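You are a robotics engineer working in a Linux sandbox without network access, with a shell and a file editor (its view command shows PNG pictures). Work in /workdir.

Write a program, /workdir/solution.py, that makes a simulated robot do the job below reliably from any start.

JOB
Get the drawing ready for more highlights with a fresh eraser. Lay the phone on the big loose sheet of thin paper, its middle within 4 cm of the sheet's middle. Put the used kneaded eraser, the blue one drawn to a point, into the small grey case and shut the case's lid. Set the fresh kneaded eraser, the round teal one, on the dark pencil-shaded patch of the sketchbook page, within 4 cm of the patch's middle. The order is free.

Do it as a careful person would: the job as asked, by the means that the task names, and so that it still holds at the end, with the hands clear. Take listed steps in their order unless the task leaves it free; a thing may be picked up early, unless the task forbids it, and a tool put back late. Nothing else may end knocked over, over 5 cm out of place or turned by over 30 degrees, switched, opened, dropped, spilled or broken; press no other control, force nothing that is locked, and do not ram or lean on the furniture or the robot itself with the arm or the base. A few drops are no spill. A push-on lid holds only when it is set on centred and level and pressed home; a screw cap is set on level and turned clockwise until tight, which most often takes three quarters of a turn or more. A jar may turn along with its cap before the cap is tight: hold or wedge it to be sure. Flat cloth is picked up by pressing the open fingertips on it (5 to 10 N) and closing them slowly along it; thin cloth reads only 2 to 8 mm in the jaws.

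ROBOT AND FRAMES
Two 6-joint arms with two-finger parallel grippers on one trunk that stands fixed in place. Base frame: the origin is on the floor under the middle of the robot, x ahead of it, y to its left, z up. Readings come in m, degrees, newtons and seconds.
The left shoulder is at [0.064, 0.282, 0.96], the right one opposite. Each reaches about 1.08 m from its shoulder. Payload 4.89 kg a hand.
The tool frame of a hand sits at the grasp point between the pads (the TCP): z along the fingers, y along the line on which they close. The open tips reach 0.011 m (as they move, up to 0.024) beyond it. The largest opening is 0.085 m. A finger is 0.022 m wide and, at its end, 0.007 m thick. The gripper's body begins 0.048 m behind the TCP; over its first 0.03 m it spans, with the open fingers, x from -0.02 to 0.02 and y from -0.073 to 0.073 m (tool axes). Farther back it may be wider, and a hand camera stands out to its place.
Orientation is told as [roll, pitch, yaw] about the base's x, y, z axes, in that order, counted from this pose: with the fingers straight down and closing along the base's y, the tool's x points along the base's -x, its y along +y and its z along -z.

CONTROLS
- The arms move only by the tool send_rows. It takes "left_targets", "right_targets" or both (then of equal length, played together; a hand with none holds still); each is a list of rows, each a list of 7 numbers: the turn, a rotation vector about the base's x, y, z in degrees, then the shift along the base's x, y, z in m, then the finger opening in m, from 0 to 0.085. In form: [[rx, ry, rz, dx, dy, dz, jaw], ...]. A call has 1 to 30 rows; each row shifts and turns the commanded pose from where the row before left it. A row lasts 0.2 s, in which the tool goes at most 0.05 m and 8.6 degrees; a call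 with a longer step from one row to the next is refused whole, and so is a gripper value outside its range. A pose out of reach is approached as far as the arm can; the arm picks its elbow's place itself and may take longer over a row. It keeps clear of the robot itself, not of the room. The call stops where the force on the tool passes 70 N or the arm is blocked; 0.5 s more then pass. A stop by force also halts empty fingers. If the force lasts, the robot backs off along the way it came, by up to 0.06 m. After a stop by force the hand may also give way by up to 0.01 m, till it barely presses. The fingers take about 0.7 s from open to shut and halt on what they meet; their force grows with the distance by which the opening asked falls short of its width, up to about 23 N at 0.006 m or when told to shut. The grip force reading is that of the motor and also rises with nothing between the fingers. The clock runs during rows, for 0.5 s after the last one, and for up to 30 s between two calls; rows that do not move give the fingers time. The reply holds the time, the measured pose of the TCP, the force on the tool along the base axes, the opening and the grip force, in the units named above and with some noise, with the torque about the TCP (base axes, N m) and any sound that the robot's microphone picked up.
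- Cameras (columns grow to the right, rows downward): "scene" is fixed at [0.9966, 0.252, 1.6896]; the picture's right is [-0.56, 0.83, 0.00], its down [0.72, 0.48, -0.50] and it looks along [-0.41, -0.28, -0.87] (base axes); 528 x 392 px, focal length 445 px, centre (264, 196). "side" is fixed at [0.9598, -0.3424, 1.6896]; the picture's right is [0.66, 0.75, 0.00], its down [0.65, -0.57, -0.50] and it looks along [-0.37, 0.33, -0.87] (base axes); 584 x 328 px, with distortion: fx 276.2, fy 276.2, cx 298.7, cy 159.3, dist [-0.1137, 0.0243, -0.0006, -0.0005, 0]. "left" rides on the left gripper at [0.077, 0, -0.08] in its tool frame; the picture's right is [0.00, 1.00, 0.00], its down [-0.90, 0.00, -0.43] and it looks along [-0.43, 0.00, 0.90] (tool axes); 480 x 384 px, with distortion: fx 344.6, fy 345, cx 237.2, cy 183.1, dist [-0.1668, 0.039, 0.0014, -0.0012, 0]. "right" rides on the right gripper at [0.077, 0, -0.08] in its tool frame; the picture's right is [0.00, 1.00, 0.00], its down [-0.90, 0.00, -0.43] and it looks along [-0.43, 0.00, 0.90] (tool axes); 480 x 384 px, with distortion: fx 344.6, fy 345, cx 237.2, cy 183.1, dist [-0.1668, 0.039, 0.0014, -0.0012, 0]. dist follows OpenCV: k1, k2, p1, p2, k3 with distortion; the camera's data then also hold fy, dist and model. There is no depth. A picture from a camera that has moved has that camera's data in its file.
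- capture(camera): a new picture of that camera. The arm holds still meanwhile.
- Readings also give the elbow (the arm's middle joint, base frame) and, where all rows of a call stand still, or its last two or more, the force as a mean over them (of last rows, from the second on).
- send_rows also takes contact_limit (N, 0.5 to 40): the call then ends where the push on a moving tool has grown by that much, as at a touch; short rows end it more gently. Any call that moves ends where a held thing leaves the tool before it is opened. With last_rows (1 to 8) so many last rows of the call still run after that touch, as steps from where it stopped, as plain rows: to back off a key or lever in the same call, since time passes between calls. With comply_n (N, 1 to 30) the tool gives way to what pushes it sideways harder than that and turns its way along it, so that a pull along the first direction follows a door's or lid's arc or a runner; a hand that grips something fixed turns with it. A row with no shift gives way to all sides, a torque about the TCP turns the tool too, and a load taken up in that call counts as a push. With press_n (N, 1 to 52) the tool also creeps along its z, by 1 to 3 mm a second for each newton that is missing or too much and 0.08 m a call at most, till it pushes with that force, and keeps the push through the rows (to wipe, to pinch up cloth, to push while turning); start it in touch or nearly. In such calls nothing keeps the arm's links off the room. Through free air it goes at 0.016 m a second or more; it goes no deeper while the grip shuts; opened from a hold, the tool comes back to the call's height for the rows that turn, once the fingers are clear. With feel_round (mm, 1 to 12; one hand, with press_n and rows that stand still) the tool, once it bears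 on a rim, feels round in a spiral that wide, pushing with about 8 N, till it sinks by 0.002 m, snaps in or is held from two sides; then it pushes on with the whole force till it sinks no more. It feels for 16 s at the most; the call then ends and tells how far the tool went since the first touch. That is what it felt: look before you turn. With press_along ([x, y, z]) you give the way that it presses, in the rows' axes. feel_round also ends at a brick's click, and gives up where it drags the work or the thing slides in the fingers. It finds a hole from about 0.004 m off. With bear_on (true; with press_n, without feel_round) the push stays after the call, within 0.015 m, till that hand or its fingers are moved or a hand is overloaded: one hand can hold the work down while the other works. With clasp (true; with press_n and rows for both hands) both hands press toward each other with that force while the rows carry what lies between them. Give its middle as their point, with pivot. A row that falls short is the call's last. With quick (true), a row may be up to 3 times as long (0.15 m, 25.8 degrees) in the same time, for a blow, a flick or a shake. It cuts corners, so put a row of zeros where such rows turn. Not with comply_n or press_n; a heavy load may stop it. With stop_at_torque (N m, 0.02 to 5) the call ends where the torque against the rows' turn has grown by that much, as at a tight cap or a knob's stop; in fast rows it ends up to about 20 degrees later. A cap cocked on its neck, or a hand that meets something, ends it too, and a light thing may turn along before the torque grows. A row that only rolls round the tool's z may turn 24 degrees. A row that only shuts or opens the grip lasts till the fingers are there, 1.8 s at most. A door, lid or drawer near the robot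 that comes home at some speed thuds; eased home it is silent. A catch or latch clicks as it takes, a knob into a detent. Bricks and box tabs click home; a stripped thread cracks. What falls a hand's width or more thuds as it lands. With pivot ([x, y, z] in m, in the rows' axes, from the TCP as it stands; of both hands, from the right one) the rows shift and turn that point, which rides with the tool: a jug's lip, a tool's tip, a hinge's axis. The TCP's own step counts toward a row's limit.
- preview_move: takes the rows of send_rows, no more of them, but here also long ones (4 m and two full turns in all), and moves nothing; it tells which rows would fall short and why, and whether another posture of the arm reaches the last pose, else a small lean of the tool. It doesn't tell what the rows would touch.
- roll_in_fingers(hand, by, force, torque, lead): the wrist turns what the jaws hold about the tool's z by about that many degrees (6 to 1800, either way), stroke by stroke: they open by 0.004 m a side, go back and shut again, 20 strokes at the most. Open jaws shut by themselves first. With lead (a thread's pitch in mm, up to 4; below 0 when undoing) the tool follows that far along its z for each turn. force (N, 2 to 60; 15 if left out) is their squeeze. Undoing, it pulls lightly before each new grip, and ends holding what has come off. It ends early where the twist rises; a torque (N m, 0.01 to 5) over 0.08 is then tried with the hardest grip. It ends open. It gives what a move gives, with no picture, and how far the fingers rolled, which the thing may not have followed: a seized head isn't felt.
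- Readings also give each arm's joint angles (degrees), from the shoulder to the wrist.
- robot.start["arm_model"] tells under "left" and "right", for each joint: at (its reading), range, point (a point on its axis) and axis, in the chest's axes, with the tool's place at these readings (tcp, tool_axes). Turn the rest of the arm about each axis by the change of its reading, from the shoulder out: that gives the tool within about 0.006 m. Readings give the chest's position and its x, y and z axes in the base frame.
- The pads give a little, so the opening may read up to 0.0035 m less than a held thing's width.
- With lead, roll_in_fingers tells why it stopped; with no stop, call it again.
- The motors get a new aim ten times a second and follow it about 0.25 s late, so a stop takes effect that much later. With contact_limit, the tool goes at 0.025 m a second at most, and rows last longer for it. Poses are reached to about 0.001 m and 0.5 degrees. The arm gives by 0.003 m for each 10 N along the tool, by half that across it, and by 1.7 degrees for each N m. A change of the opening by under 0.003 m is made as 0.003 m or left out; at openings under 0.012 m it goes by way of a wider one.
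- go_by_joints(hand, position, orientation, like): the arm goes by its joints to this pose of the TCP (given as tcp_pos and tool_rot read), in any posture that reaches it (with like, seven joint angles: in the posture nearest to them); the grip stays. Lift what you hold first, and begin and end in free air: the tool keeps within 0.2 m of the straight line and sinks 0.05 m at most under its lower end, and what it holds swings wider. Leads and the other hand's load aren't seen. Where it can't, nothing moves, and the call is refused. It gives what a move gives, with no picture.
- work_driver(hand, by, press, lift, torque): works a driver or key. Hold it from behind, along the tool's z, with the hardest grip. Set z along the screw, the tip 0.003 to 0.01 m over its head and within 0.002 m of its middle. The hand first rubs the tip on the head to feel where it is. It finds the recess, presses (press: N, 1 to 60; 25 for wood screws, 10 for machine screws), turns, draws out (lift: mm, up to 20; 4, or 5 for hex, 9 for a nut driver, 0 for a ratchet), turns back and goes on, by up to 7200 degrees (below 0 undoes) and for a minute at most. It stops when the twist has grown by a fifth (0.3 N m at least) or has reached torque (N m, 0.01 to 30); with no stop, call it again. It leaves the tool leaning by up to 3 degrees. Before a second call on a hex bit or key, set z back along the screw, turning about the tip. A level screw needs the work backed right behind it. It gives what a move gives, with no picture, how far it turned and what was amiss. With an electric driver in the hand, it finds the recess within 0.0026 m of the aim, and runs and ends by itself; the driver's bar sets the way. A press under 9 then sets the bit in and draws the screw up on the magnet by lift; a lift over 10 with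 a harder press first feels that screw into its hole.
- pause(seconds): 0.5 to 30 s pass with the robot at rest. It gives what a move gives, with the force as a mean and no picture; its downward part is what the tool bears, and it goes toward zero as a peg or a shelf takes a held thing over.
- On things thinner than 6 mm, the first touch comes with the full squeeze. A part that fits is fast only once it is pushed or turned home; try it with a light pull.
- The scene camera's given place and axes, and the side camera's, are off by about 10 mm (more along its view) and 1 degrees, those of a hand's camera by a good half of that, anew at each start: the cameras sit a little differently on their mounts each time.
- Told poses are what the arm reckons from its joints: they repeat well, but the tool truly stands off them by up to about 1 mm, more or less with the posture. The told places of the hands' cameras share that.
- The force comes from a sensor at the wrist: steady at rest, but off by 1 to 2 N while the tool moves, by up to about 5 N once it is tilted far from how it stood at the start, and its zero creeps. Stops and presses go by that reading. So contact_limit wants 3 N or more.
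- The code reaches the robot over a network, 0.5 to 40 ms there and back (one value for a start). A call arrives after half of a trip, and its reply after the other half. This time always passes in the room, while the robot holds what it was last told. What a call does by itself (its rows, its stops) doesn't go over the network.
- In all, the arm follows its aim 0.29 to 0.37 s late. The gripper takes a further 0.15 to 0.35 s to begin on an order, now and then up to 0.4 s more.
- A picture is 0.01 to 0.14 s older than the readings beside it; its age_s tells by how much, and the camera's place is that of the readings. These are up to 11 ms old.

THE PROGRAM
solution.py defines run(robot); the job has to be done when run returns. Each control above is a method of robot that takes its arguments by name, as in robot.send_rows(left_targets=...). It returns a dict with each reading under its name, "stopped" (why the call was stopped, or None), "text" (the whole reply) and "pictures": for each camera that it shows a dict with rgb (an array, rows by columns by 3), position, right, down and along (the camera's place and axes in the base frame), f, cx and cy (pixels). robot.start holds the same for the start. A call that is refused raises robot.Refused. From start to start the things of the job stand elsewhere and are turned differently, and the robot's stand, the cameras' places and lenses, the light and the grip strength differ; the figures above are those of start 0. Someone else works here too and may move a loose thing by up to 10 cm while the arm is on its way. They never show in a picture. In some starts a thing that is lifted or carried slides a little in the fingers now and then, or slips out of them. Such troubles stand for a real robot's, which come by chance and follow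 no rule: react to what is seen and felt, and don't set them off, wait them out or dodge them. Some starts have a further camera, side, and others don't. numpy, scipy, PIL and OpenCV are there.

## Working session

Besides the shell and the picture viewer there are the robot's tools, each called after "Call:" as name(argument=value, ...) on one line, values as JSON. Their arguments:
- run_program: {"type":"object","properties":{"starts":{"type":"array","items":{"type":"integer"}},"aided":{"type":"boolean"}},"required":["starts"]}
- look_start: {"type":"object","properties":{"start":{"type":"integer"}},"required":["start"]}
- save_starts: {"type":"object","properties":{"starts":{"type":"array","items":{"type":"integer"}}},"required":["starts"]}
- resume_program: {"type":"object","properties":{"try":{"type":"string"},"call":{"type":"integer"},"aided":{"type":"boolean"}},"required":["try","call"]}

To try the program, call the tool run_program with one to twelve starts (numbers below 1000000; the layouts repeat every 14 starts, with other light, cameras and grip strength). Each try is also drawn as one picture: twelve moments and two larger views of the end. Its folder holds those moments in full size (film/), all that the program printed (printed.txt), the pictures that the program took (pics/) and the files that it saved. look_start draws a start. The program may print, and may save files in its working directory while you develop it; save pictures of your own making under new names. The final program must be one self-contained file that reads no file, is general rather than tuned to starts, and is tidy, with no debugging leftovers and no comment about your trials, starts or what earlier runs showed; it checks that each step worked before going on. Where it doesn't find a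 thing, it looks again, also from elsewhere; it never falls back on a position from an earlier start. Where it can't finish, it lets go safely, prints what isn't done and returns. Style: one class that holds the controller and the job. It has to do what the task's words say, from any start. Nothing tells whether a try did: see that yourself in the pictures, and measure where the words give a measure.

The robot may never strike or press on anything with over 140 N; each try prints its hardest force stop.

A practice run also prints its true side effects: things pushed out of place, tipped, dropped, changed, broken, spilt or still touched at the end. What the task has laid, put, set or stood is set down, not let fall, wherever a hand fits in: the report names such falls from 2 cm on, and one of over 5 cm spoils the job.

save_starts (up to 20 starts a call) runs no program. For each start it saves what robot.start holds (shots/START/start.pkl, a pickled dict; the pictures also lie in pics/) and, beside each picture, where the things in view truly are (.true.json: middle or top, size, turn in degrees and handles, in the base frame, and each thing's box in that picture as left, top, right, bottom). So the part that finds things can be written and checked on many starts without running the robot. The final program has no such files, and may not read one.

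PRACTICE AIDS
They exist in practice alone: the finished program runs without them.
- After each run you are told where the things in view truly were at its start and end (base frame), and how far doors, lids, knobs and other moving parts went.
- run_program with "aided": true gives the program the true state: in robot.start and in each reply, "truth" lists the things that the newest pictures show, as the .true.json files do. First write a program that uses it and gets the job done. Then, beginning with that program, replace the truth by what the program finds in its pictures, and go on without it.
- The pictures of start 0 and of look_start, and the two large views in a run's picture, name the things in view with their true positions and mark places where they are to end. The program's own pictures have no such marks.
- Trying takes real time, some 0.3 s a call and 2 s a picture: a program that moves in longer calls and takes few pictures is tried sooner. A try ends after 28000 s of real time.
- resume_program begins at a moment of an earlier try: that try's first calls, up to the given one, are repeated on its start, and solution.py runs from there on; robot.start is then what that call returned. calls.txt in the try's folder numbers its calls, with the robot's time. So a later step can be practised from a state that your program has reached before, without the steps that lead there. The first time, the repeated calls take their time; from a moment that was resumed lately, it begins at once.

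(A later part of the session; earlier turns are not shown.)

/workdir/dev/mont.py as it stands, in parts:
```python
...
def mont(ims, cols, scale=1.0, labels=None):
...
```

View /workdir/dev/scene_a.png

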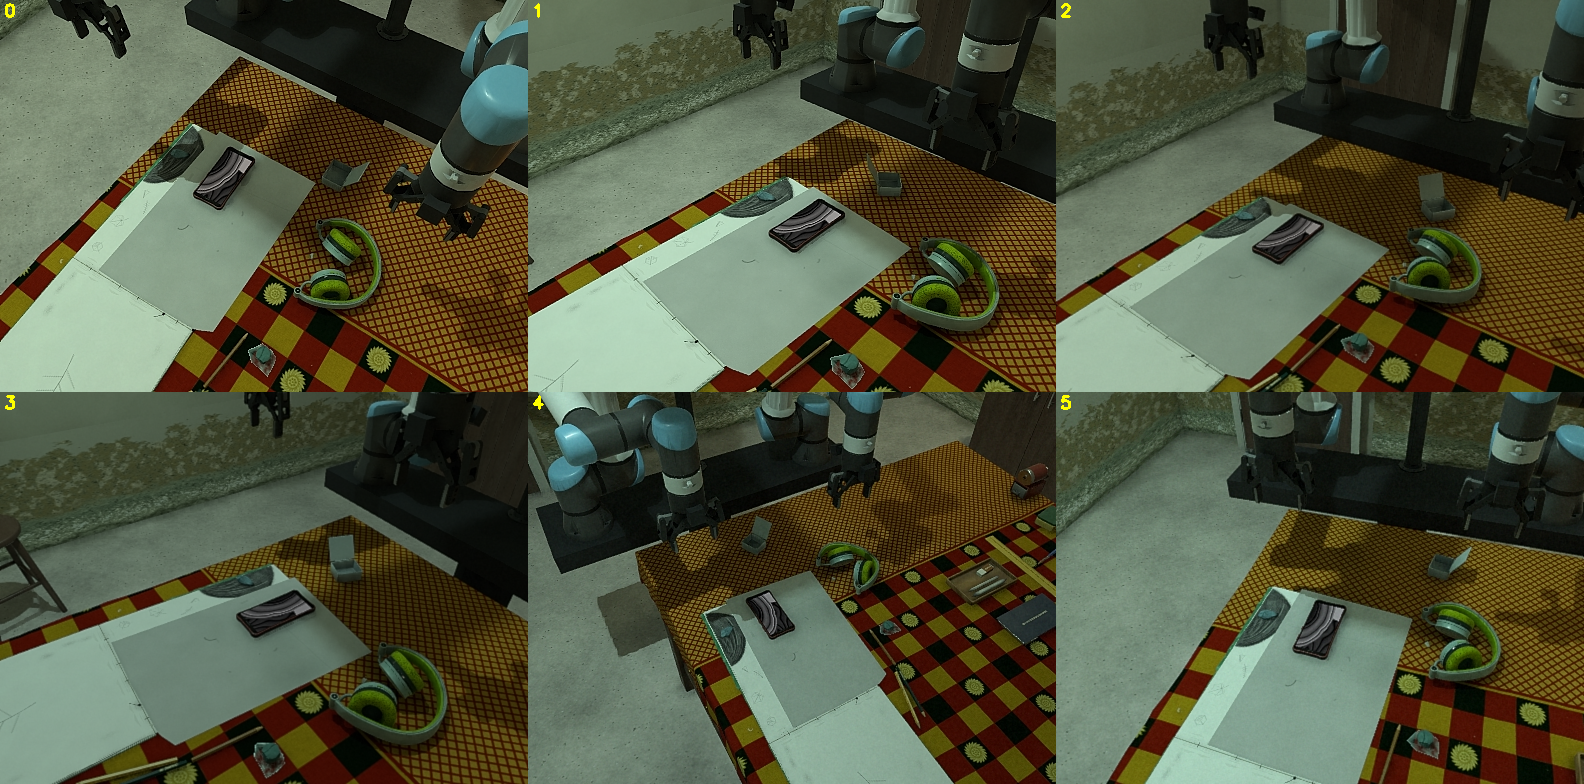

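View /workdir/dev/scene_b.png

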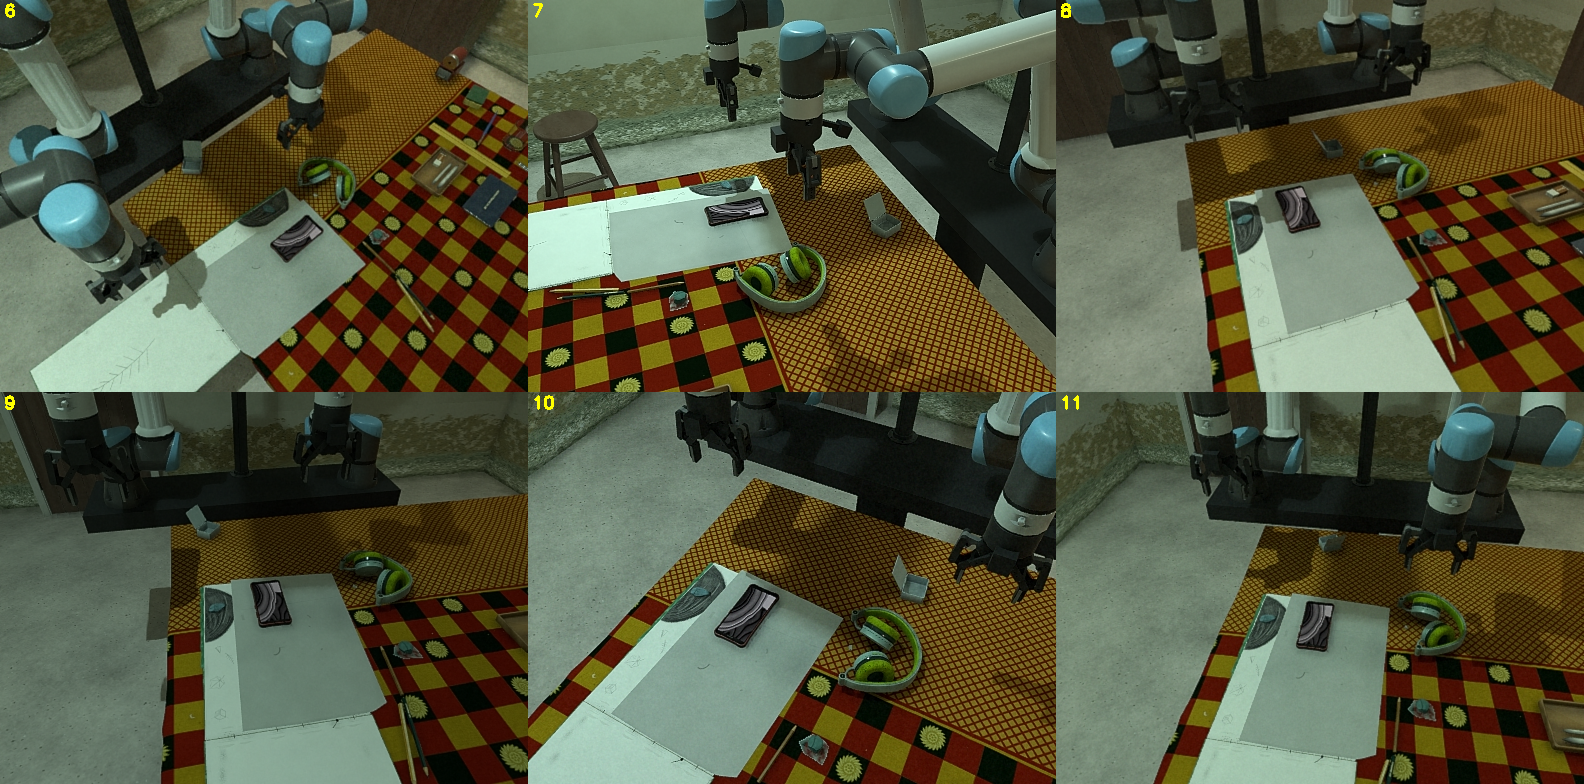

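```bash
cd /workdir; cat > dev/geo.py <<'E'
import numpy as np, cv2, pickle, json
def project(p, P):
    P=np.asarray(P,float); d=P-np.asarray(p['position'])
    x=d@np.asarray(p['right']); y=d@np.asarray(p['down']); z=d@np.asarray(p['along'])
    z=np.where(z<1e-3,1e-3,z)
    x=x/z; y=y/z
    if p.get('dist') is not None:
        k1,k2,p1,p2,k3=p['dist']; r2=x*x+y*y
        bad=r2>3
        s=1+k1*r2+k2*r2**2+k3*r2**3
        x,y=x*s+2*p1*x*y+p2*(r2+2*x*x), y*s+p1*(r2+2*y*y)+2*p2*x*y
    return np.stack([p['f']*x+p['cx'],p.get('fy',p['f'])*y+p['cy']],-1)
def ortho(p,x0,x1,y0,y1,z,res):
    # rows: x grows downward, columns: y grows to the right
    xs=np.arange(x0,x1,res); ys=np.arange(y0,y1,res)
    X,Y=np.meshgrid(xs,ys,indexing='ij')
    uv=project(p,np.stack([X,Y,np.full_like(X,z)],-1)).astype(np.float32)
    return cv2.remap(p['rgb'],uv[...,0],uv[...,1],cv2.INTER_CUBIC)
def load(s):
    d=pickle.load(open(f'/workdir/shots/{s}/start.pkl','rb'))
    T={}
    for c in d['pictures']:
        for t in json.load(open(f'/workdir/shots/{s}/pics/000_{c}.true.json'))['things']: T[t['name']]=t
    return d,T
def loadpic(path):
    p=json.load(open(path.replace('.png','.json'))); p['rgb']=cv2.imread(path)[...,::-1].copy(); return p
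E
python3 -c "
import sys; sys.path.insert(0,'dev')
from geo import *; from mont import *
d,T=load(0)
ims=[]
for c in ['scene','right']:
    o=ortho(d['pictures'][c],0.42,0.92,-0.34,0.10,0.765,0.0006)[...,::-1].copy()
    o=np.clip(o*1.4,0,255).astype(np.uint8)
    for g in [(0.636,-0.224),(0.671,-0.075)]:
        cv2.drawMarker(o,(int((g[1]+0.34)/0.0006),int((g[0]-0.42)/0.0006)),(0,255,0))
    ims.append(o)
cv2.imwrite('dev/o.png',mont(ims,2))
im=cv2.imread('start0/pics/000_scene.png')[110:240,130:400]
im2=cv2.imread('start0/pics/000_right.png')[0:170,250:480]
cv2.imwrite('dev/z.png',mont([cv2.resize(im,None,fx=4,fy=4,interpolation=cv2.INTER_CUBIC),cv2.resize(im2,None,fx=4,fy=4,interpolation=cv2.INTER_CUBIC)],1))
"
```

```text
(no output)
```

View /workdir/dev/o.png

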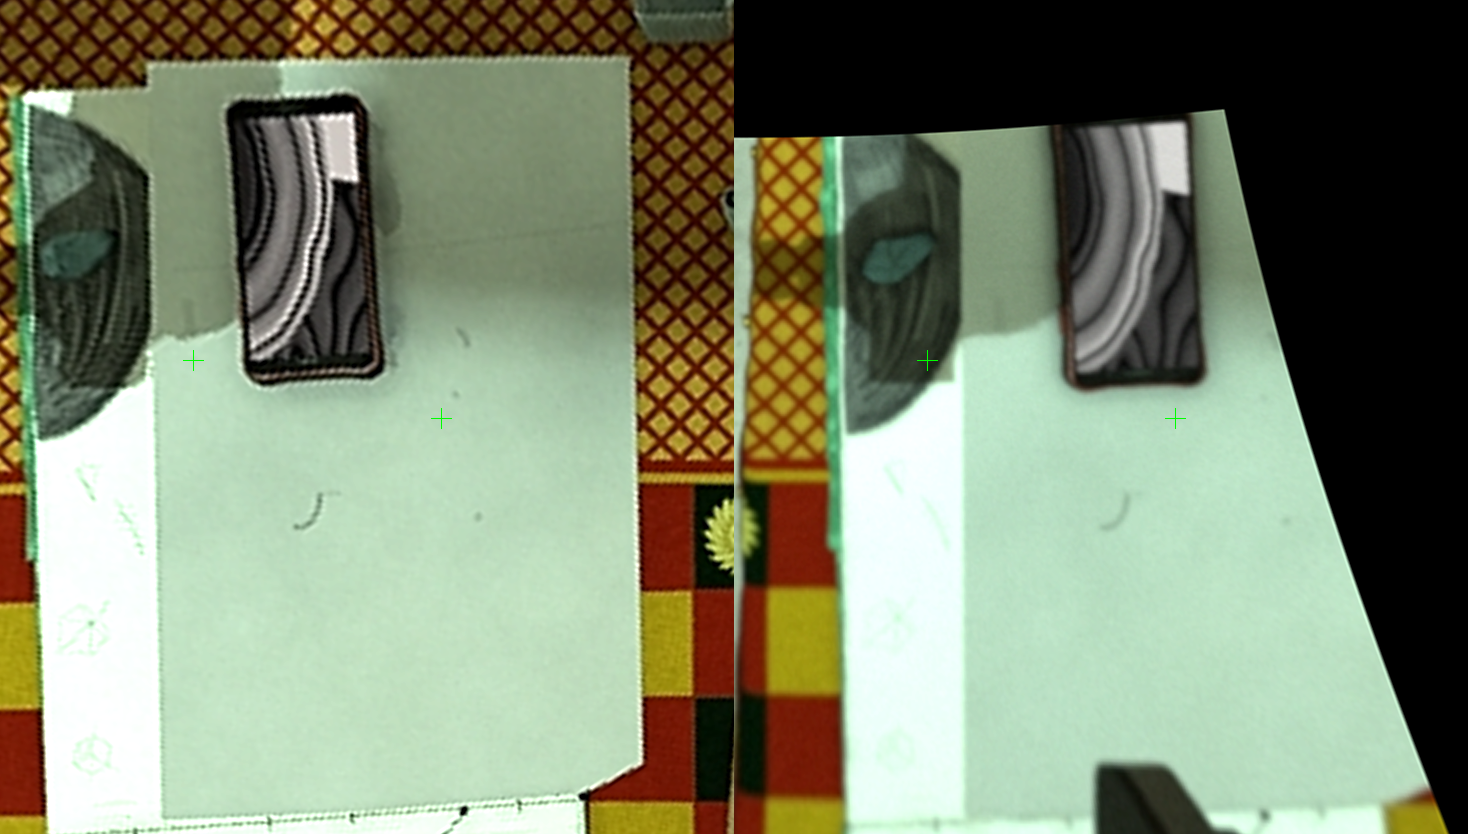

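View /workdir/dev/z.png

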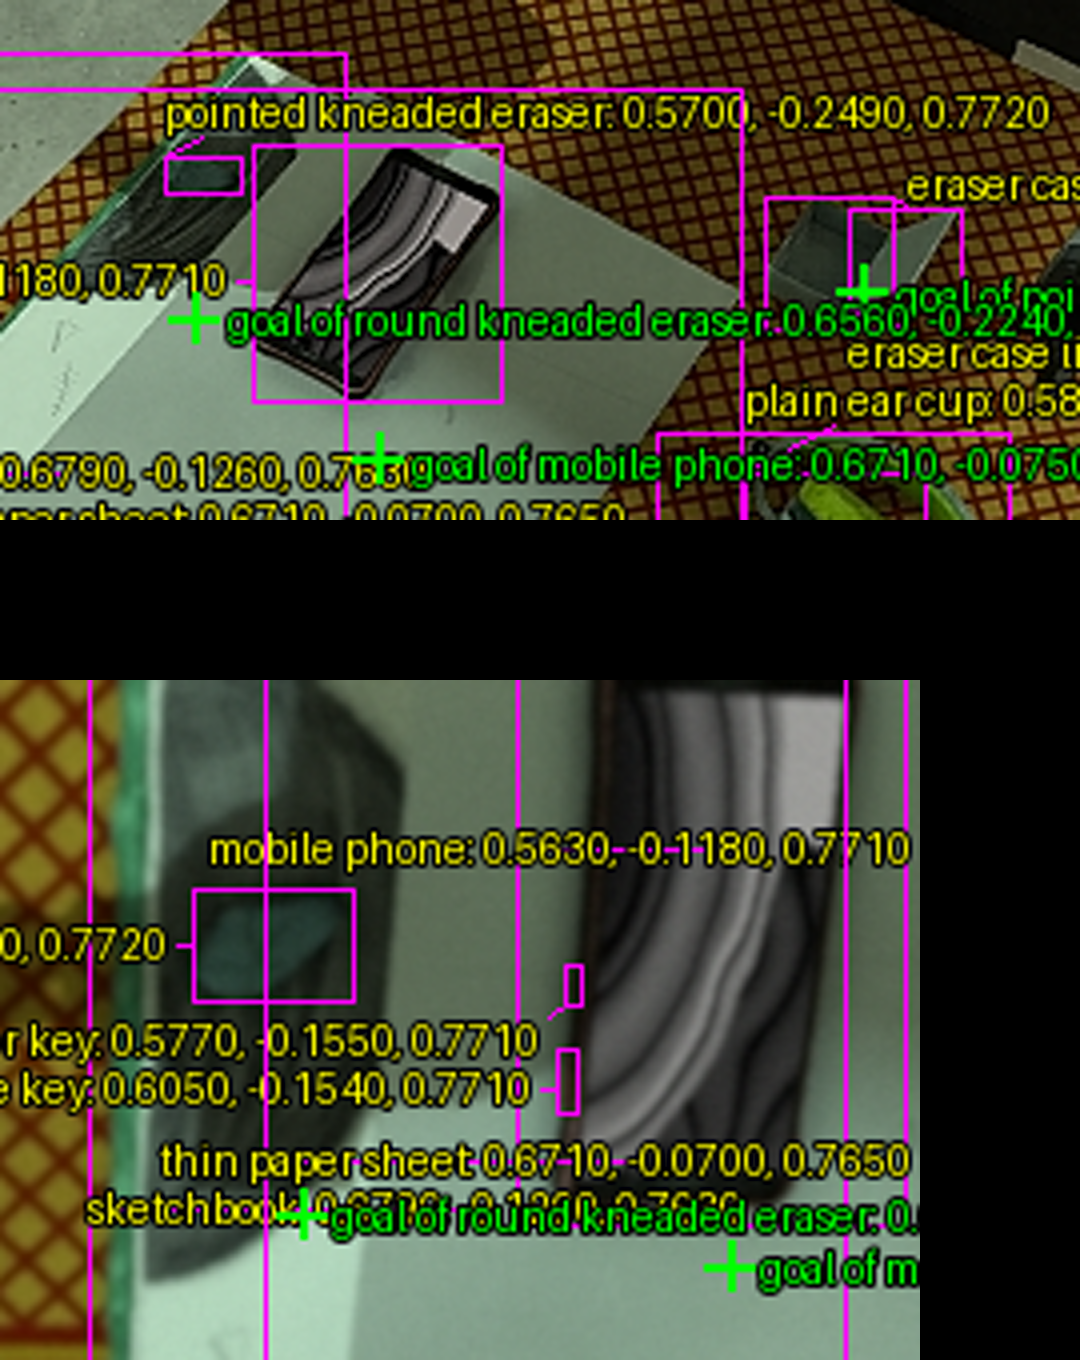

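Call:
look_start(start=5)

```text
time_s: 0.0
left_tcp_pos: [0.5139, 0.223, 1.0202]
left_tool_rot: [0.0, 0.1, 0.1]
left_ft_force: [0.0, 0.0, 0.0]
left_moment: [0.0, 0.0, 0.0]
left_width: 0.0852
left_grasp_force: 0.0
left_joint angles: [7.8, 0.6, 0.0, 107.7, 108.2, 90.0, 7.8]
left_elbow: [0.0639, 0.4119, 1.3849]
right_tcp_pos: [0.5628, -0.194, 1.0347]
right_tool_rot: [0.0, 0.0, 0.0]
right_ft_force: [0.0, 0.0, 0.0]
right_moment: [0.0, 0.0, 0.0]
right_width: 0.0852
right_grasp_force: 0.0
right_joint angles: [10.1, 7.7, 0.0, 97.7, 105.4, 90.0, 10.2]
right_elbow: [0.115, -0.4031, 1.3812]
chest position: [-0.0001, 0.0001, 0.9599]
chest axes: [[1.0, -0.0002, 0.0], [0.0002, 1.0, 0.0], [0.0, 0.0, 1.0]]
pictures: runs/002_start5/pics/000_scene.png, runs/002_start5/pics/000_right.png, runs/002_start5/pics/000_left.png, runs/002_start5/pics/000_side.png
```

Call:
look_start(start=6)

```text
time_s: 0.0
left_tcp_pos: [0.5512, 0.1006, 1.0395]
left_tool_rot: [0.0, 0.0, 0.0]
left_ft_force: [0.0, 0.0, 0.0]
left_moment: [0.0, 0.0, 0.0]
left_width: 0.0851
left_grasp_force: 0.1
left_joint angles: [19.8, 12.2, 0.0, 91.6, 103.9, 90.0, 19.8]
left_elbow: [0.1419, 0.3832, 1.375]
right_tcp_pos: [0.5902, -0.4173, 1.0494]
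right_tool_rot: [0.0, 0.0, -0.1]
right_ft_force: [0.0, 0.0, 0.0]
right_moment: [0.0, 0.0, 0.0]
right_width: 0.0851
right_grasp_force: 0.0
right_joint angles: [-14.3, 4.3, 0.0, 99.3, 103.6, 90.0, -14.3]
right_elbow: [0.0932, -0.421, 1.3838]
chest position: [-0.0001, 0.0001, 0.96]
chest axes: [[1.0, 0.0, 0.0], [0.0, 1.0, 0.0], [0.0, 0.0, 1.0]]
pictures: runs/003_start6/pics/000_scene.png, runs/003_start6/pics/000_right.png, runs/003_start6/pics/000_left.png, runs/003_start6/pics/000_side.png
```

```bash
cd /workdir; python3 -c "
import sys; sys.path.insert(0,'dev')
from geo import *; from mont import *
ims=[cv2.resize(cv2.imread(f'runs/{r}/pics/000_scene.png'),None,fx=1.8,fy=1.8,interpolation=cv2.INTER_CUBIC) for r in ['002_start5','003_start6']]
cv2.imwrite('dev/z.png',mont(ims,2))
"; ls runs/*
```

```text
runs/002_start5:
pics

runs/003_start6:
pics
```

View /workdir/dev/z.png

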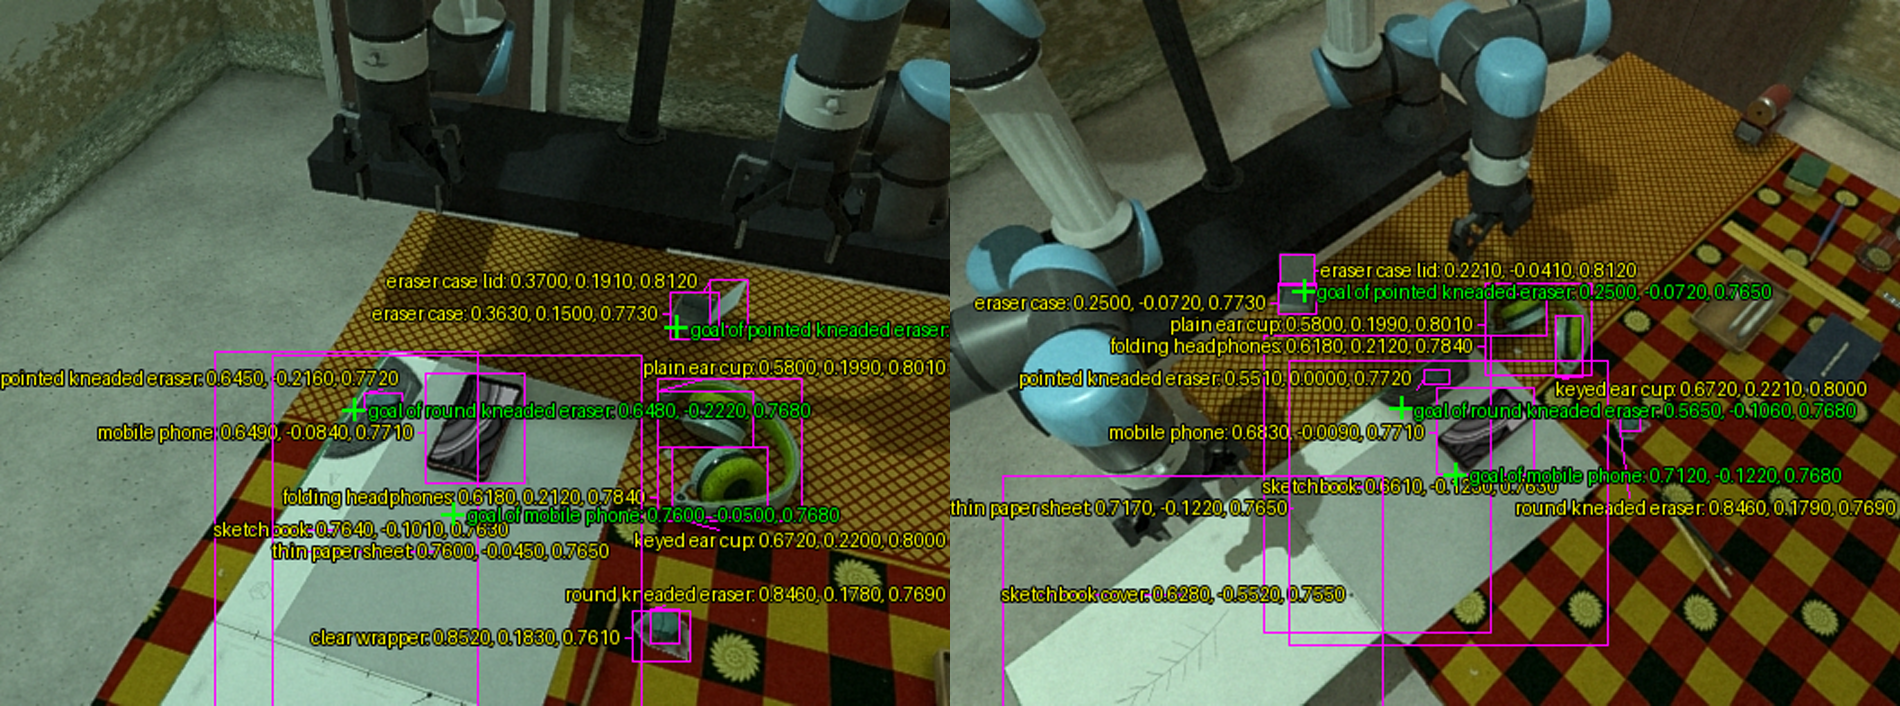

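```bash
cd /workdir; cat > dev/base.py <<'E'
import numpy as np, cv2, time, pickle
from scipy.spatial.transform import Rotation as Rot
R0=np.diag([-1.,1.,-1.])
def ori(yaw=0,pitch=0,roll=0):
    return Rot.from_euler('z',yaw,degrees=True).as_matrix()@Rot.from_euler('y',pitch,degrees=True).as_matrix()@Rot.from_euler('x',roll,degrees=True).as_matrix()@R0
class B:
    def __init__(s,robot):
        s.r=robot; s.last=robot.start; s.jaw={h:min(0.085,robot.start[h+'_width']) for h in ('left','right')}
        s.T={}; s.note(robot.start); s.log=[]
    def note(s,rep):
        s.last=rep
        tr=rep.get('truth')
        if tr:
            if isinstance(tr,dict): tr=tr.get('things',[])
            for t in tr: s.T[t['name']]=t
        return rep
    def pose(s,h):
        return np.array(s.last[h+'_tcp_pos'],float), Rot.from_euler('xyz',s.last[h+'_tool_rot'],degrees=True).as_matrix()@R0
    def show(s,h,tag=''):
        l=s.last
        print(tag,'t',l['time_s'],l[h+'_tcp_pos'],l[h+'_tool_rot'],'F',l[h+'_ft_force'],'M',l[h+'_moment'],'w',l[h+'_width'],l[h+'_grasp_force'],'stop',l['stopped'])
    def move(s,h,p=None,R=None,jaw=None,step=0.04,astep=7.5,hold=0,**kw):
        p0,Ra=s.pose(h)
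        p=p0 if p is None else np.array(p,float); R=Ra if R is None else R
        if jaw is not None: s.jaw[h]=jaw
        rv=Rot.from_matrix(R@Ra.T).as_rotvec(degrees=True); d=p-p0
        n=int(max(1,np.ceil(np.linalg.norm(d)/step),np.ceil(np.linalg.norm(rv)/astep)))
        rows=[[*map(float,rv/n),*map(float,d/n),s.jaw[h]]]*n+[[0,0,0,0,0,0,s.jaw[h]]]*hold
        for i in range(0,len(rows),30):
            rep=s.note(s.r.send_rows(**{h+'_targets':rows[i:i+30]},**kw))
            if rep['stopped']: break
        return rep
    def grip(s,h,jaw,n=4):
        s.jaw[h]=jaw
        return s.note(s.r.send_rows(**{h+'_targets':[[0,0,0,0,0,0,jaw]]*n}))
    def cap(s,c):
        rep=s.note(s.r.capture(camera=c)); return rep['pictures'][c]
    def look(s,h,target,dist,yaw,pitch=0):
        R=ori(yaw,pitch); cam=np.array(target)-R@np.array([-0.43,0,0.903])*dist
        s.move(h,cam-R@np.array([0.077,0,-0.08]),R); s.show(h,'look'); return s.cap(h)
E
cat dev/base.py > solution.py; cat >> solution.py <<'E'
def run(robot):
    b=B(robot)
    print(robot.start.keys()); print(robot.start.get('truth'))
    t=time.time()
    rep=b.move('left',[0.55,0.40,1.05]); print(rep.keys(), rep['text'], list(rep['pictures']), time.time()-t)
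    ph=np.array(b.T['mobile phone']['centre']); 
    for yaw in (0,30,60,-30,-60):
        t=time.time(); b.look('right',ph,0.30,yaw); print(time.time()-t)
    print(b.last['text'])
    b.look('right',ph,0.20,0); 
    b.look('right',ph,0.25,0,-20);b.look('right',ph,0.25,0,20)
    pe=np.array(b.T['pointed kneaded eraser']['centre'])
    for yaw in (0,60,-60): b.look('right',pe,0.18,yaw)
    b.move('right',[0.55,-0.40,1.05],ori(0))
    ca=np.array(b.T['eraser case']['centre'])
    for yaw in (0,60,-60,-120): b.look('left',ca,0.24,yaw)
    b.move('left',[0.6,0.2,1.0],ori(0))
    re=np.array(b.T['round kneaded eraser']['centre'])
    for yaw in (0,60,-60): b.look('left',re,0.19,yaw)
    b.cap('scene'); b.cap('side')
E
```

```text
(no output)
```

Call:
run_program(starts=[5], aided=true)

```text
start 5: the program crashed; ended at 3 s after 3 calls; force stops 0; side effects: none; picture: runs/004_start5/film.png
truly, at the start (base frame, m): mobile phone middle [0.649, -0.084, 0.771], turned -91.0 degrees; sketchbook middle [0.764, -0.101, 0.763], turned -91.0 degrees; pointed kneaded eraser middle [0.645, -0.216, 0.772]; eraser case middle [0.363, 0.15, 0.773], turned -10.0 degrees; eraser case lid middle [0.37, 0.191, 0.812], turned to 120.0 degrees (shut 0.0, open 120.0); round kneaded eraser middle [0.846, 0.178, 0.769]; plain ear cup middle [0.58, 0.199, 0.801], turned to 0.0 degrees (shut 0.0, open 95.0); headphones power key middle [0.652, 0.211, 0.831], slid to -0.0 (shut 0.0, open 0.001); folding headphones middle [0.618, 0.212, 0.784], turned -90.0 degrees; keyed ear cup middle [0.672, 0.22, 0.8], turned to 0.0 degrees (shut 0.0, open 95.0); white eraser chip middle [0.616, 0.152, 0.762], turned -90.0 degrees; phone volume key middle [0.688, -0.124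, 0.771], slid to -0.0 (shut 0.0, open 0.001); thin paper sheet middle [0.76, -0.045, 0.765], its own corners [[0.555, 0.108, 0.764], [0.535, -0.168, 0.765], [0.972, -0.199, 0.765], [0.964, 0.08, 0.765]], 100% lying open; clear wrapper middle [0.852, 0.183, 0.761], its own corners [[0.836, 0.202, 0.76], [0.827, 0.164, 0.76], [0.869, 0.165, 0.761], [0.874, 0.206, 0.762]], 100% lying open
truly, at the end (base frame, m): mobile phone middle [0.649, -0.084, 0.771], turned -91.0 degrees; sketchbook middle [0.764, -0.101, 0.763], turned -91.0 degrees; pointed kneaded eraser middle [0.645, -0.216, 0.772]; eraser case middle [0.363, 0.15, 0.773], turned -10.0 degrees; eraser case lid middle [0.37, 0.191, 0.812], turned to 120.0 degrees (shut 0.0, open 120.0); round kneaded eraser middle [0.846, 0.178, 0.769]; phone volume key middle [0.688, -0.124, 0.771], slid to -0.0 (shut 0.0, open 0.001); thin paper sheet middle [0.76, -0.045, 0.765], its own corners [[0.555, 0.108, 0.764], [0.535, -0.168, 0.765], [0.972, -0.199, 0.765], [0.964, 0.08, 0.765]], 100% lying open; headphones power key middle [0.652, 0.211, 0.831], slid to -0.0 (shut 0.0, open 0.001); white eraser chip middle [0.616, 0.152, 0.762], turned -90.0 degrees; folding headphones middle [0.618, 0.212, 0.784], turned -90.0 degrees; plain ear cup middle [0.58, 0.199, 0.801], turned to 0.0 degrees (shut 0.0, open 95.0); keyed ear cup middle [0.672, 0.22, 0.8], turned to 0.0 degrees (shut 0.0, open 95.0); plain wooden pencil middle [0.889, 0.124, 0.763], turned 175.0 degrees; clear wrapper middle [0.852, 0.183, 0.761], its own corners [[0.836, 0.202, 0.76], [0.827, 0.164, 0.76], [0.869, 0.165, 0.761], [0.874, 0.206, 0.762]], 100% lying open; white block eraser middle [0.825, 0.57, 0.77], turned -84.0 degrees
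truly, parts that move: eraser case lid turns from 0 (shut) to 120 (open) degrees: 120 at the start, 120 to 120 on the way, 120 at the end; plain ear cup turns from 0 (shut) to 95 (open) degrees: 0 at the start, 0 to 0 on the way, 0 at the end; headphones power key slides from 0 (shut) to 1 (open) mm: -0 at the start, -0 to -0 on the way, -0 at the end; keyed ear cup turns from 0 (shut) to 95 (open) degrees: 0 at the start, 0 to 0 on the way, 0 at the end; phone volume key slides from 0 (shut) to 1 (open) mm: -0 at the start, -0 to -0 on the way, -0 at the end
ear wrapper', 'centre': [0.852, 0.183, 0.761], 'corners': [[0.874, 0.206, 0.762], [0.836, 0.202, 0.76], [0.827, 0.164, 0.76], [0.854, 0.148, 0.761]], 'top_z': 0.762, 'own_corners': [[0.836, 0.202, 0.76], [0.827, 0.164, 0.76], [0.869, 0.165, 0.761], [0.874, 0.206, 0.762]], 'lies_open': 1.0}]
dict_keys(['stopped', 'text', 'time_s', 'left_tcp_pos', 'left_tool_rot', 'left_ft_force', 'left_moment', 'left_width', 'left_grasp_force', 'left_joint angles', 'left_elbow', 'right_tcp_pos', 'right_tool_rot', 'right_ft_force', 'right_moment', 'right_width', 'right_grasp_force', 'right_joint angles', 'right_elbow', "left joints allow a turn about the tool's z of", 'chest position', 'chest axes', 'truth', 'pictures']) time_s: 1.8
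left_tcp_pos: [0.5497, 0.4002, 1.0497]
left_tool_rot: [-0.1, 0.1, 0.1]
left_ft_force: [0.0, -0.4, -0.4]
left_moment: [0.07, -0.01, 0.0]
left_width: 0.0852
left_grasp_force: 0.0
left_joint angles: [-13.6, -1.2, 0.0, 104.9, 103.6, 89.9, -13.5]
left_elbow: [0.0529, 0.4109, 1.3849]
right_tcp_pos: [0.5629, -0.1939, 1.0347]
right_tool_rot: [0.0, 0.0, 0.0]
right_ft_force: [0.2, 0.0, -0.3]
right_moment: [0.0, 0.03, 0.0]
right_width: 0.0852
right_grasp_force: 0.1
right_joint angles: [10.1, 7.7, 0.0, 97.7, 105.4, 90.0, 10.2]
right_elbow: [0.115, -0.4031, 1.3812]
left joints allow a turn about the tool's z of: [160.0, -180.0]
chest position: [-0.0001, 0.0002, 0.9599]
chest axes: [[1.0, 0.0001, 0.0], [-0.0001, 1.0, 0.0], [0.0, 0.0, 1.0]] [] 2.8383517265319824
look t 3.3 [0.5962, -0.0835, 0.9616] [-0.1, 0.1, 0.0] F [-0.6, -0.4, 0.2] M [0.05, -0.1, 0.0] w 0.0852 0.1 stop None
3.4115536212921143
Traceback (most recent call last):
  File "solution.py", line 48, in run
    t=time.time(); b.look('right',ph,0.30,yaw); print(time.time()-t)
                   ~~~~~~^^^^^^^^^^^^^^^^^^^^^
  File "solution.py", line 40, in look
    s.move(h,cam-R@np.array([0.077,0,-0.08]),R); s.show(h,'look'); return s.cap(h)
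    ~~~~~~^^^^^^^^^^^^^^^^^^^^^^^^^^^^^^^^^^^^^
  File "solution.py", line 23, in move
    p0,Ra=s.pose(h)
          ~~~~~~^^^
  File "solution.py", line 18, in pose
    return np.array(s.last[h+'_tcp_pos'],float), Rot.from_euler('xyz',s.last[h+'_tool_rot'],degrees=True).as_matrix()@R0
                    ~~~~~~^^^^^^^^^^^^^^
KeyError: 'right_tcp_pos'
```

```bash
cd /workdir; sed -i 's/        s.last=rep$/        s.last={**s.last,**rep}/' dev/base.py solution.py; sed -i "s/    print(robot.start.keys()); print(robot.start.get('truth'))/    pass/; s/print(rep.keys(), rep\['text'\], list(rep\['pictures'\]), time.time()-t)/pass/; s/    print(b.last\['text'\])/    print(b.last['text'],b.last['pictures']['right'].keys())/" solution.py; ls runs/004_start5 runs/004_start5/pics; cat runs/004_start5/calls.txt
```

```text
runs/004_start5:
calls.txt
film
film.png
pics
printed.txt
solution.py

runs/004_start5/pics:
000_left.json
000_left.png
000_right.json
000_right.png
000_scene.json
000_scene.png
000_side.json
000_side.png
003_right.json
003_right.png
1 1.8 s send_rows
2 3.3 s send_rows
3 3.3 s capture
```

Call:
run_program(starts=[5], aided=true)

```text
start 5: the program ran to its end; ended at 52 s after 41 calls; force stops 0; side effects: none; picture: runs/005_start5/film.png
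truly, at the start (base frame, m): mobile phone middle [0.649, -0.084, 0.771], turned -91.0 degrees; sketchbook middle [0.764, -0.101, 0.763], turned -91.0 degrees; pointed kneaded eraser middle [0.645, -0.216, 0.772]; eraser case middle [0.363, 0.15, 0.773], turned -10.0 degrees; eraser case lid middle [0.37, 0.191, 0.812], turned to 120.0 degrees (shut 0.0, open 120.0); round kneaded eraser middle [0.846, 0.178, 0.769]; plain ear cup middle [0.58, 0.199, 0.801], turned to 0.0 degrees (shut 0.0, open 95.0); headphones power key middle [0.652, 0.211, 0.831], slid to -0.0 (shut 0.0, open 0.001); folding headphones middle [0.618, 0.212, 0.784], turned -90.0 degrees; keyed ear cup middle [0.672, 0.22, 0.8], turned to 0.0 degrees (shut 0.0, open 95.0); white eraser chip middle [0.616, 0.152, 0.762], turned -90.0 degrees; phone volume key middle [0.688, -0.124, 0.771], slid to -0.0 (shut 0.0, open 0.001); thin paper sheet middle [0.76, -0.045, 0.765], its own corners [[0.555, 0.108, 0.764], [0.535, -0.168, 0.765], [0.972, -0.199, 0.765], [0.964, 0.08, 0.765]], 100% lying open; clear wrapper middle [0.852, 0.183, 0.761], its own corners [[0.836, 0.202, 0.76], [0.827, 0.164, 0.76], [0.869, 0.165, 0.761], [0.874, 0.206, 0.762]], 100% lying open
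truly, at the end (base frame, m): mobile phone middle [0.649, -0.084, 0.771], turned -91.0 degrees; sketchbook middle [0.764, -0.101, 0.763], turned -91.0 degrees; pointed kneaded eraser middle [0.645, -0.216, 0.772]; eraser case middle [0.363, 0.15, 0.773], turned -10.0 degrees; eraser case lid middle [0.37, 0.191, 0.812], turned to 120.0 degrees (shut 0.0, open 120.0); round kneaded eraser middle [0.846, 0.178, 0.769]; clear wrapper middle [0.852, 0.183, 0.761], its own corners [[0.836, 0.202, 0.76], [0.827, 0.164, 0.76], [0.869, 0.165, 0.761], [0.874, 0.206, 0.762]], 100% lying open; plain wooden pencil middle [0.889, 0.124, 0.763], turned 175.0 degrees; keyed ear cup middle [0.672, 0.22, 0.8], turned to 0.0 degrees (shut 0.0, open 95.0); dark green pencil middle [1.035, 0.101, 0.764], turned -12.0 degrees; yellow pencil middle [1.048, 0.08, 0.764], turned -18.0 degrees; folding headphones middle [0.618, 0.212, 0.784], turned -90.0 degrees; thin paper sheet middle [0.76, -0.045, 0.765], its own corners [[0.555, 0.108, 0.764], [0.535, -0.168, 0.765], [0.972, -0.199, 0.765], [0.964, 0.08, 0.765]], 100% lying open; plain ear cup middle [0.58, 0.199, 0.801], turned to 0.0 degrees (shut 0.0, open 95.0); phone volume key middle [0.688, -0.124, 0.771], slid to -0.0 (shut 0.0, open 0.001); wooden tool tray middle [0.85, 0.53, 0.769], turned -90.0 degrees
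truly, parts that move: eraser case lid turns from 0 (shut) to 120 (open) degrees: 120 at the start, 120 to 120 on the way, 120 at the end; plain ear cup turns from 0 (shut) to 95 (open) degrees: 0 at the start, 0 to 0 on the way, 0 at the end; headphones power key slides from 0 (shut) to 1 (open) mm: -0 at the start, -0 to -0 on the way, -0 at the end; keyed ear cup turns from 0 (shut) to 95 (open) degrees: 0 at the start, 0 to 0 on the way, 0 at the end; phone volume key slides from 0 (shut) to 1 (open) mm: -0 at the start, -0 to -0 on the way, -0 at the end; phone power key slides from 0 (shut) to 1 (open) mm: -0 at the start, -0 to -0 on the way, -0 at the end
look t 3.2 [0.5965, -0.0835, 0.9615] [-0.1, 0.1, 0.0] F [-0.6, -0.3, 0.0] M [0.05, -0.1, -0.01] w 0.0852 0.1 stop None
3.36091685295105
look t 5.0 [0.6037, -0.1103, 0.9625] [0.2, 0.0, 30.0] F [-0.6, -0.4, -0.6] M [0.07, -0.09, -0.01] w 0.0852 0.0 stop None
3.9719436168670654
look t 6.8 [0.6237, -0.1287, 0.9619] [0.0, 0.1, 59.8] F [-0.5, 0.3, -0.7] M [-0.05, -0.06, -0.01] w 0.0852 0.0 stop None
3.7143030166625977
look t 9.9 [0.6042, -0.0582, 0.9621] [-0.2, 0.0, -29.7] F [-0.2, -0.8, 0.0] M [0.11, -0.04, 0.0] w 0.0852 0.1 stop None
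5.746049165725708
look t 11.7 [0.6235, -0.0389, 0.9621] [-0.2, -0.2, -59.9] F [-0.2, -0.4, 0.0] M [0.04, -0.04, -0.01] w 0.0852 0.1 stop None
4.045436859130859
taken dict_keys(['position', 'right', 'down', 'along', 'f', 'cx', 'cy', 'fy', 'dist', 'model', 'age_s', 'rgb'])
look t 14.0 [0.6402, -0.0835, 0.8713] [0.3, 0.2, -0.2] F [-0.1, 0.1, -0.3] M [-0.02, -0.01, 0.02] w 0.0852 0.0 stop None
look t 15.5 [0.5705, -0.0849, 0.8978] [-0.2, -20.1, 0.0] F [0.8, -0.3, 0.9] M [0.07, 0.13, 0.0] w 0.0852 0.1 stop None
look t 17.4 [0.6701, -0.0832, 0.9177] [0.0, 19.9, -0.1] F [-1.6, -0.4, -1.5] M [0.02, -0.12, -0.01] w 0.0852 0.0 stop None
look t 19.0 [0.6446, -0.2163, 0.855] [0.2, 0.0, 0.1] F [0.1, 0.6, 0.2] M [-0.1, 0.01, 0.01] w 0.0852 0.1 stop None
look t 21.3 [0.6446, -0.2163, 0.854] [-0.1, 0.1, 60.2] F [0.0, -1.1, 0.5] M [0.16, 0.0, -0.01] w 0.0852 0.1 stop None
look t 25.5 [0.6446, -0.2166, 0.854] [0.3, -0.3, -59.9] F [0.2, -0.7, -0.1] M [0.1, 0.03, -0.01] w 0.0852 0.0 stop None
look t 30.3 [0.3364, 0.1498, 0.9099] [0.2, 0.0, 0.1] F [0.1, 0.1, -0.2] M [-0.02, 0.0, -0.02] w 0.0852 0.0 stop None
look t 32.7 [0.351, 0.1273, 0.9099] [0.0, 0.0, 59.9] F [-0.9, 0.9, -0.8] M [-0.11, -0.12, -0.01] w 0.0852 0.2 stop None
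look t 36.6 [0.3489, 0.1724, 0.9098] [-0.3, -0.2, -59.9] F [0.2, 0.5, -0.9] M [-0.08, 0.03, -0.01] w 0.0852 0.1 stop None
look t 39.2 [0.3752, 0.1723, 0.9099] [0.3, 0.0, -119.8] F [0.0, 0.2, -0.6] M [-0.04, -0.01, -0.01] w 0.0852 0.0 stop None
look t 45.3 [0.8412, 0.178, 0.86] [-0.1, 0.3, -0.1] F [0.3, 0.0, 0.1] M [0.01, 0.02, 0.0] w 0.0852 0.0 stop None
look t 47.8 [0.8444, 0.1739, 0.8616] [0.1, 0.0, 59.8] F [-0.3, 0.2, -0.1] M [-0.04, -0.05, -0.01] w 0.0852 0.1 stop None
look t 51.8 [0.8439, 0.1824, 0.8601] [0.0, -0.4, -59.7] F [0.2, 0.0, -0.1] M [0.02, 0.0, 0.0] w 0.0852 0.0 stop None
```

```bash
cd /workdir; ls runs/005_start5/pics | grep png | tr '\n' ' '; python3 -c "
import sys,glob; sys.path.insert(0,'dev')
from geo import *; from mont import *
f=sorted(glob.glob('runs/005_start5/pics/0*_right.png'))[1:]
cv2.imwrite('dev/a.png',mont([cv2.imread(x) for x in f],4,1,[x[-13:-4] for x in f]))
f=sorted(glob.glob('runs/005_start5/pics/0*_left.png'))
cv2.imwrite('dev/b.png',mont([cv2.imread(x) for x in f],4,1,[x[-12:-4] for x in f]))
"
```

```text
000_left.png 000_right.png 000_scene.png 000_side.png 003_right.png 006_right.png 008_right.png 010_right.png 013_right.png 015_right.png 017_right.png 020_right.png 022_right.png 024_right.png 027_right.png 030_left.png 033_left.png 035_left.png 038_left.png 042_left.png 044_left.png 047_left.png 048_scene.png 049_side.png 
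```

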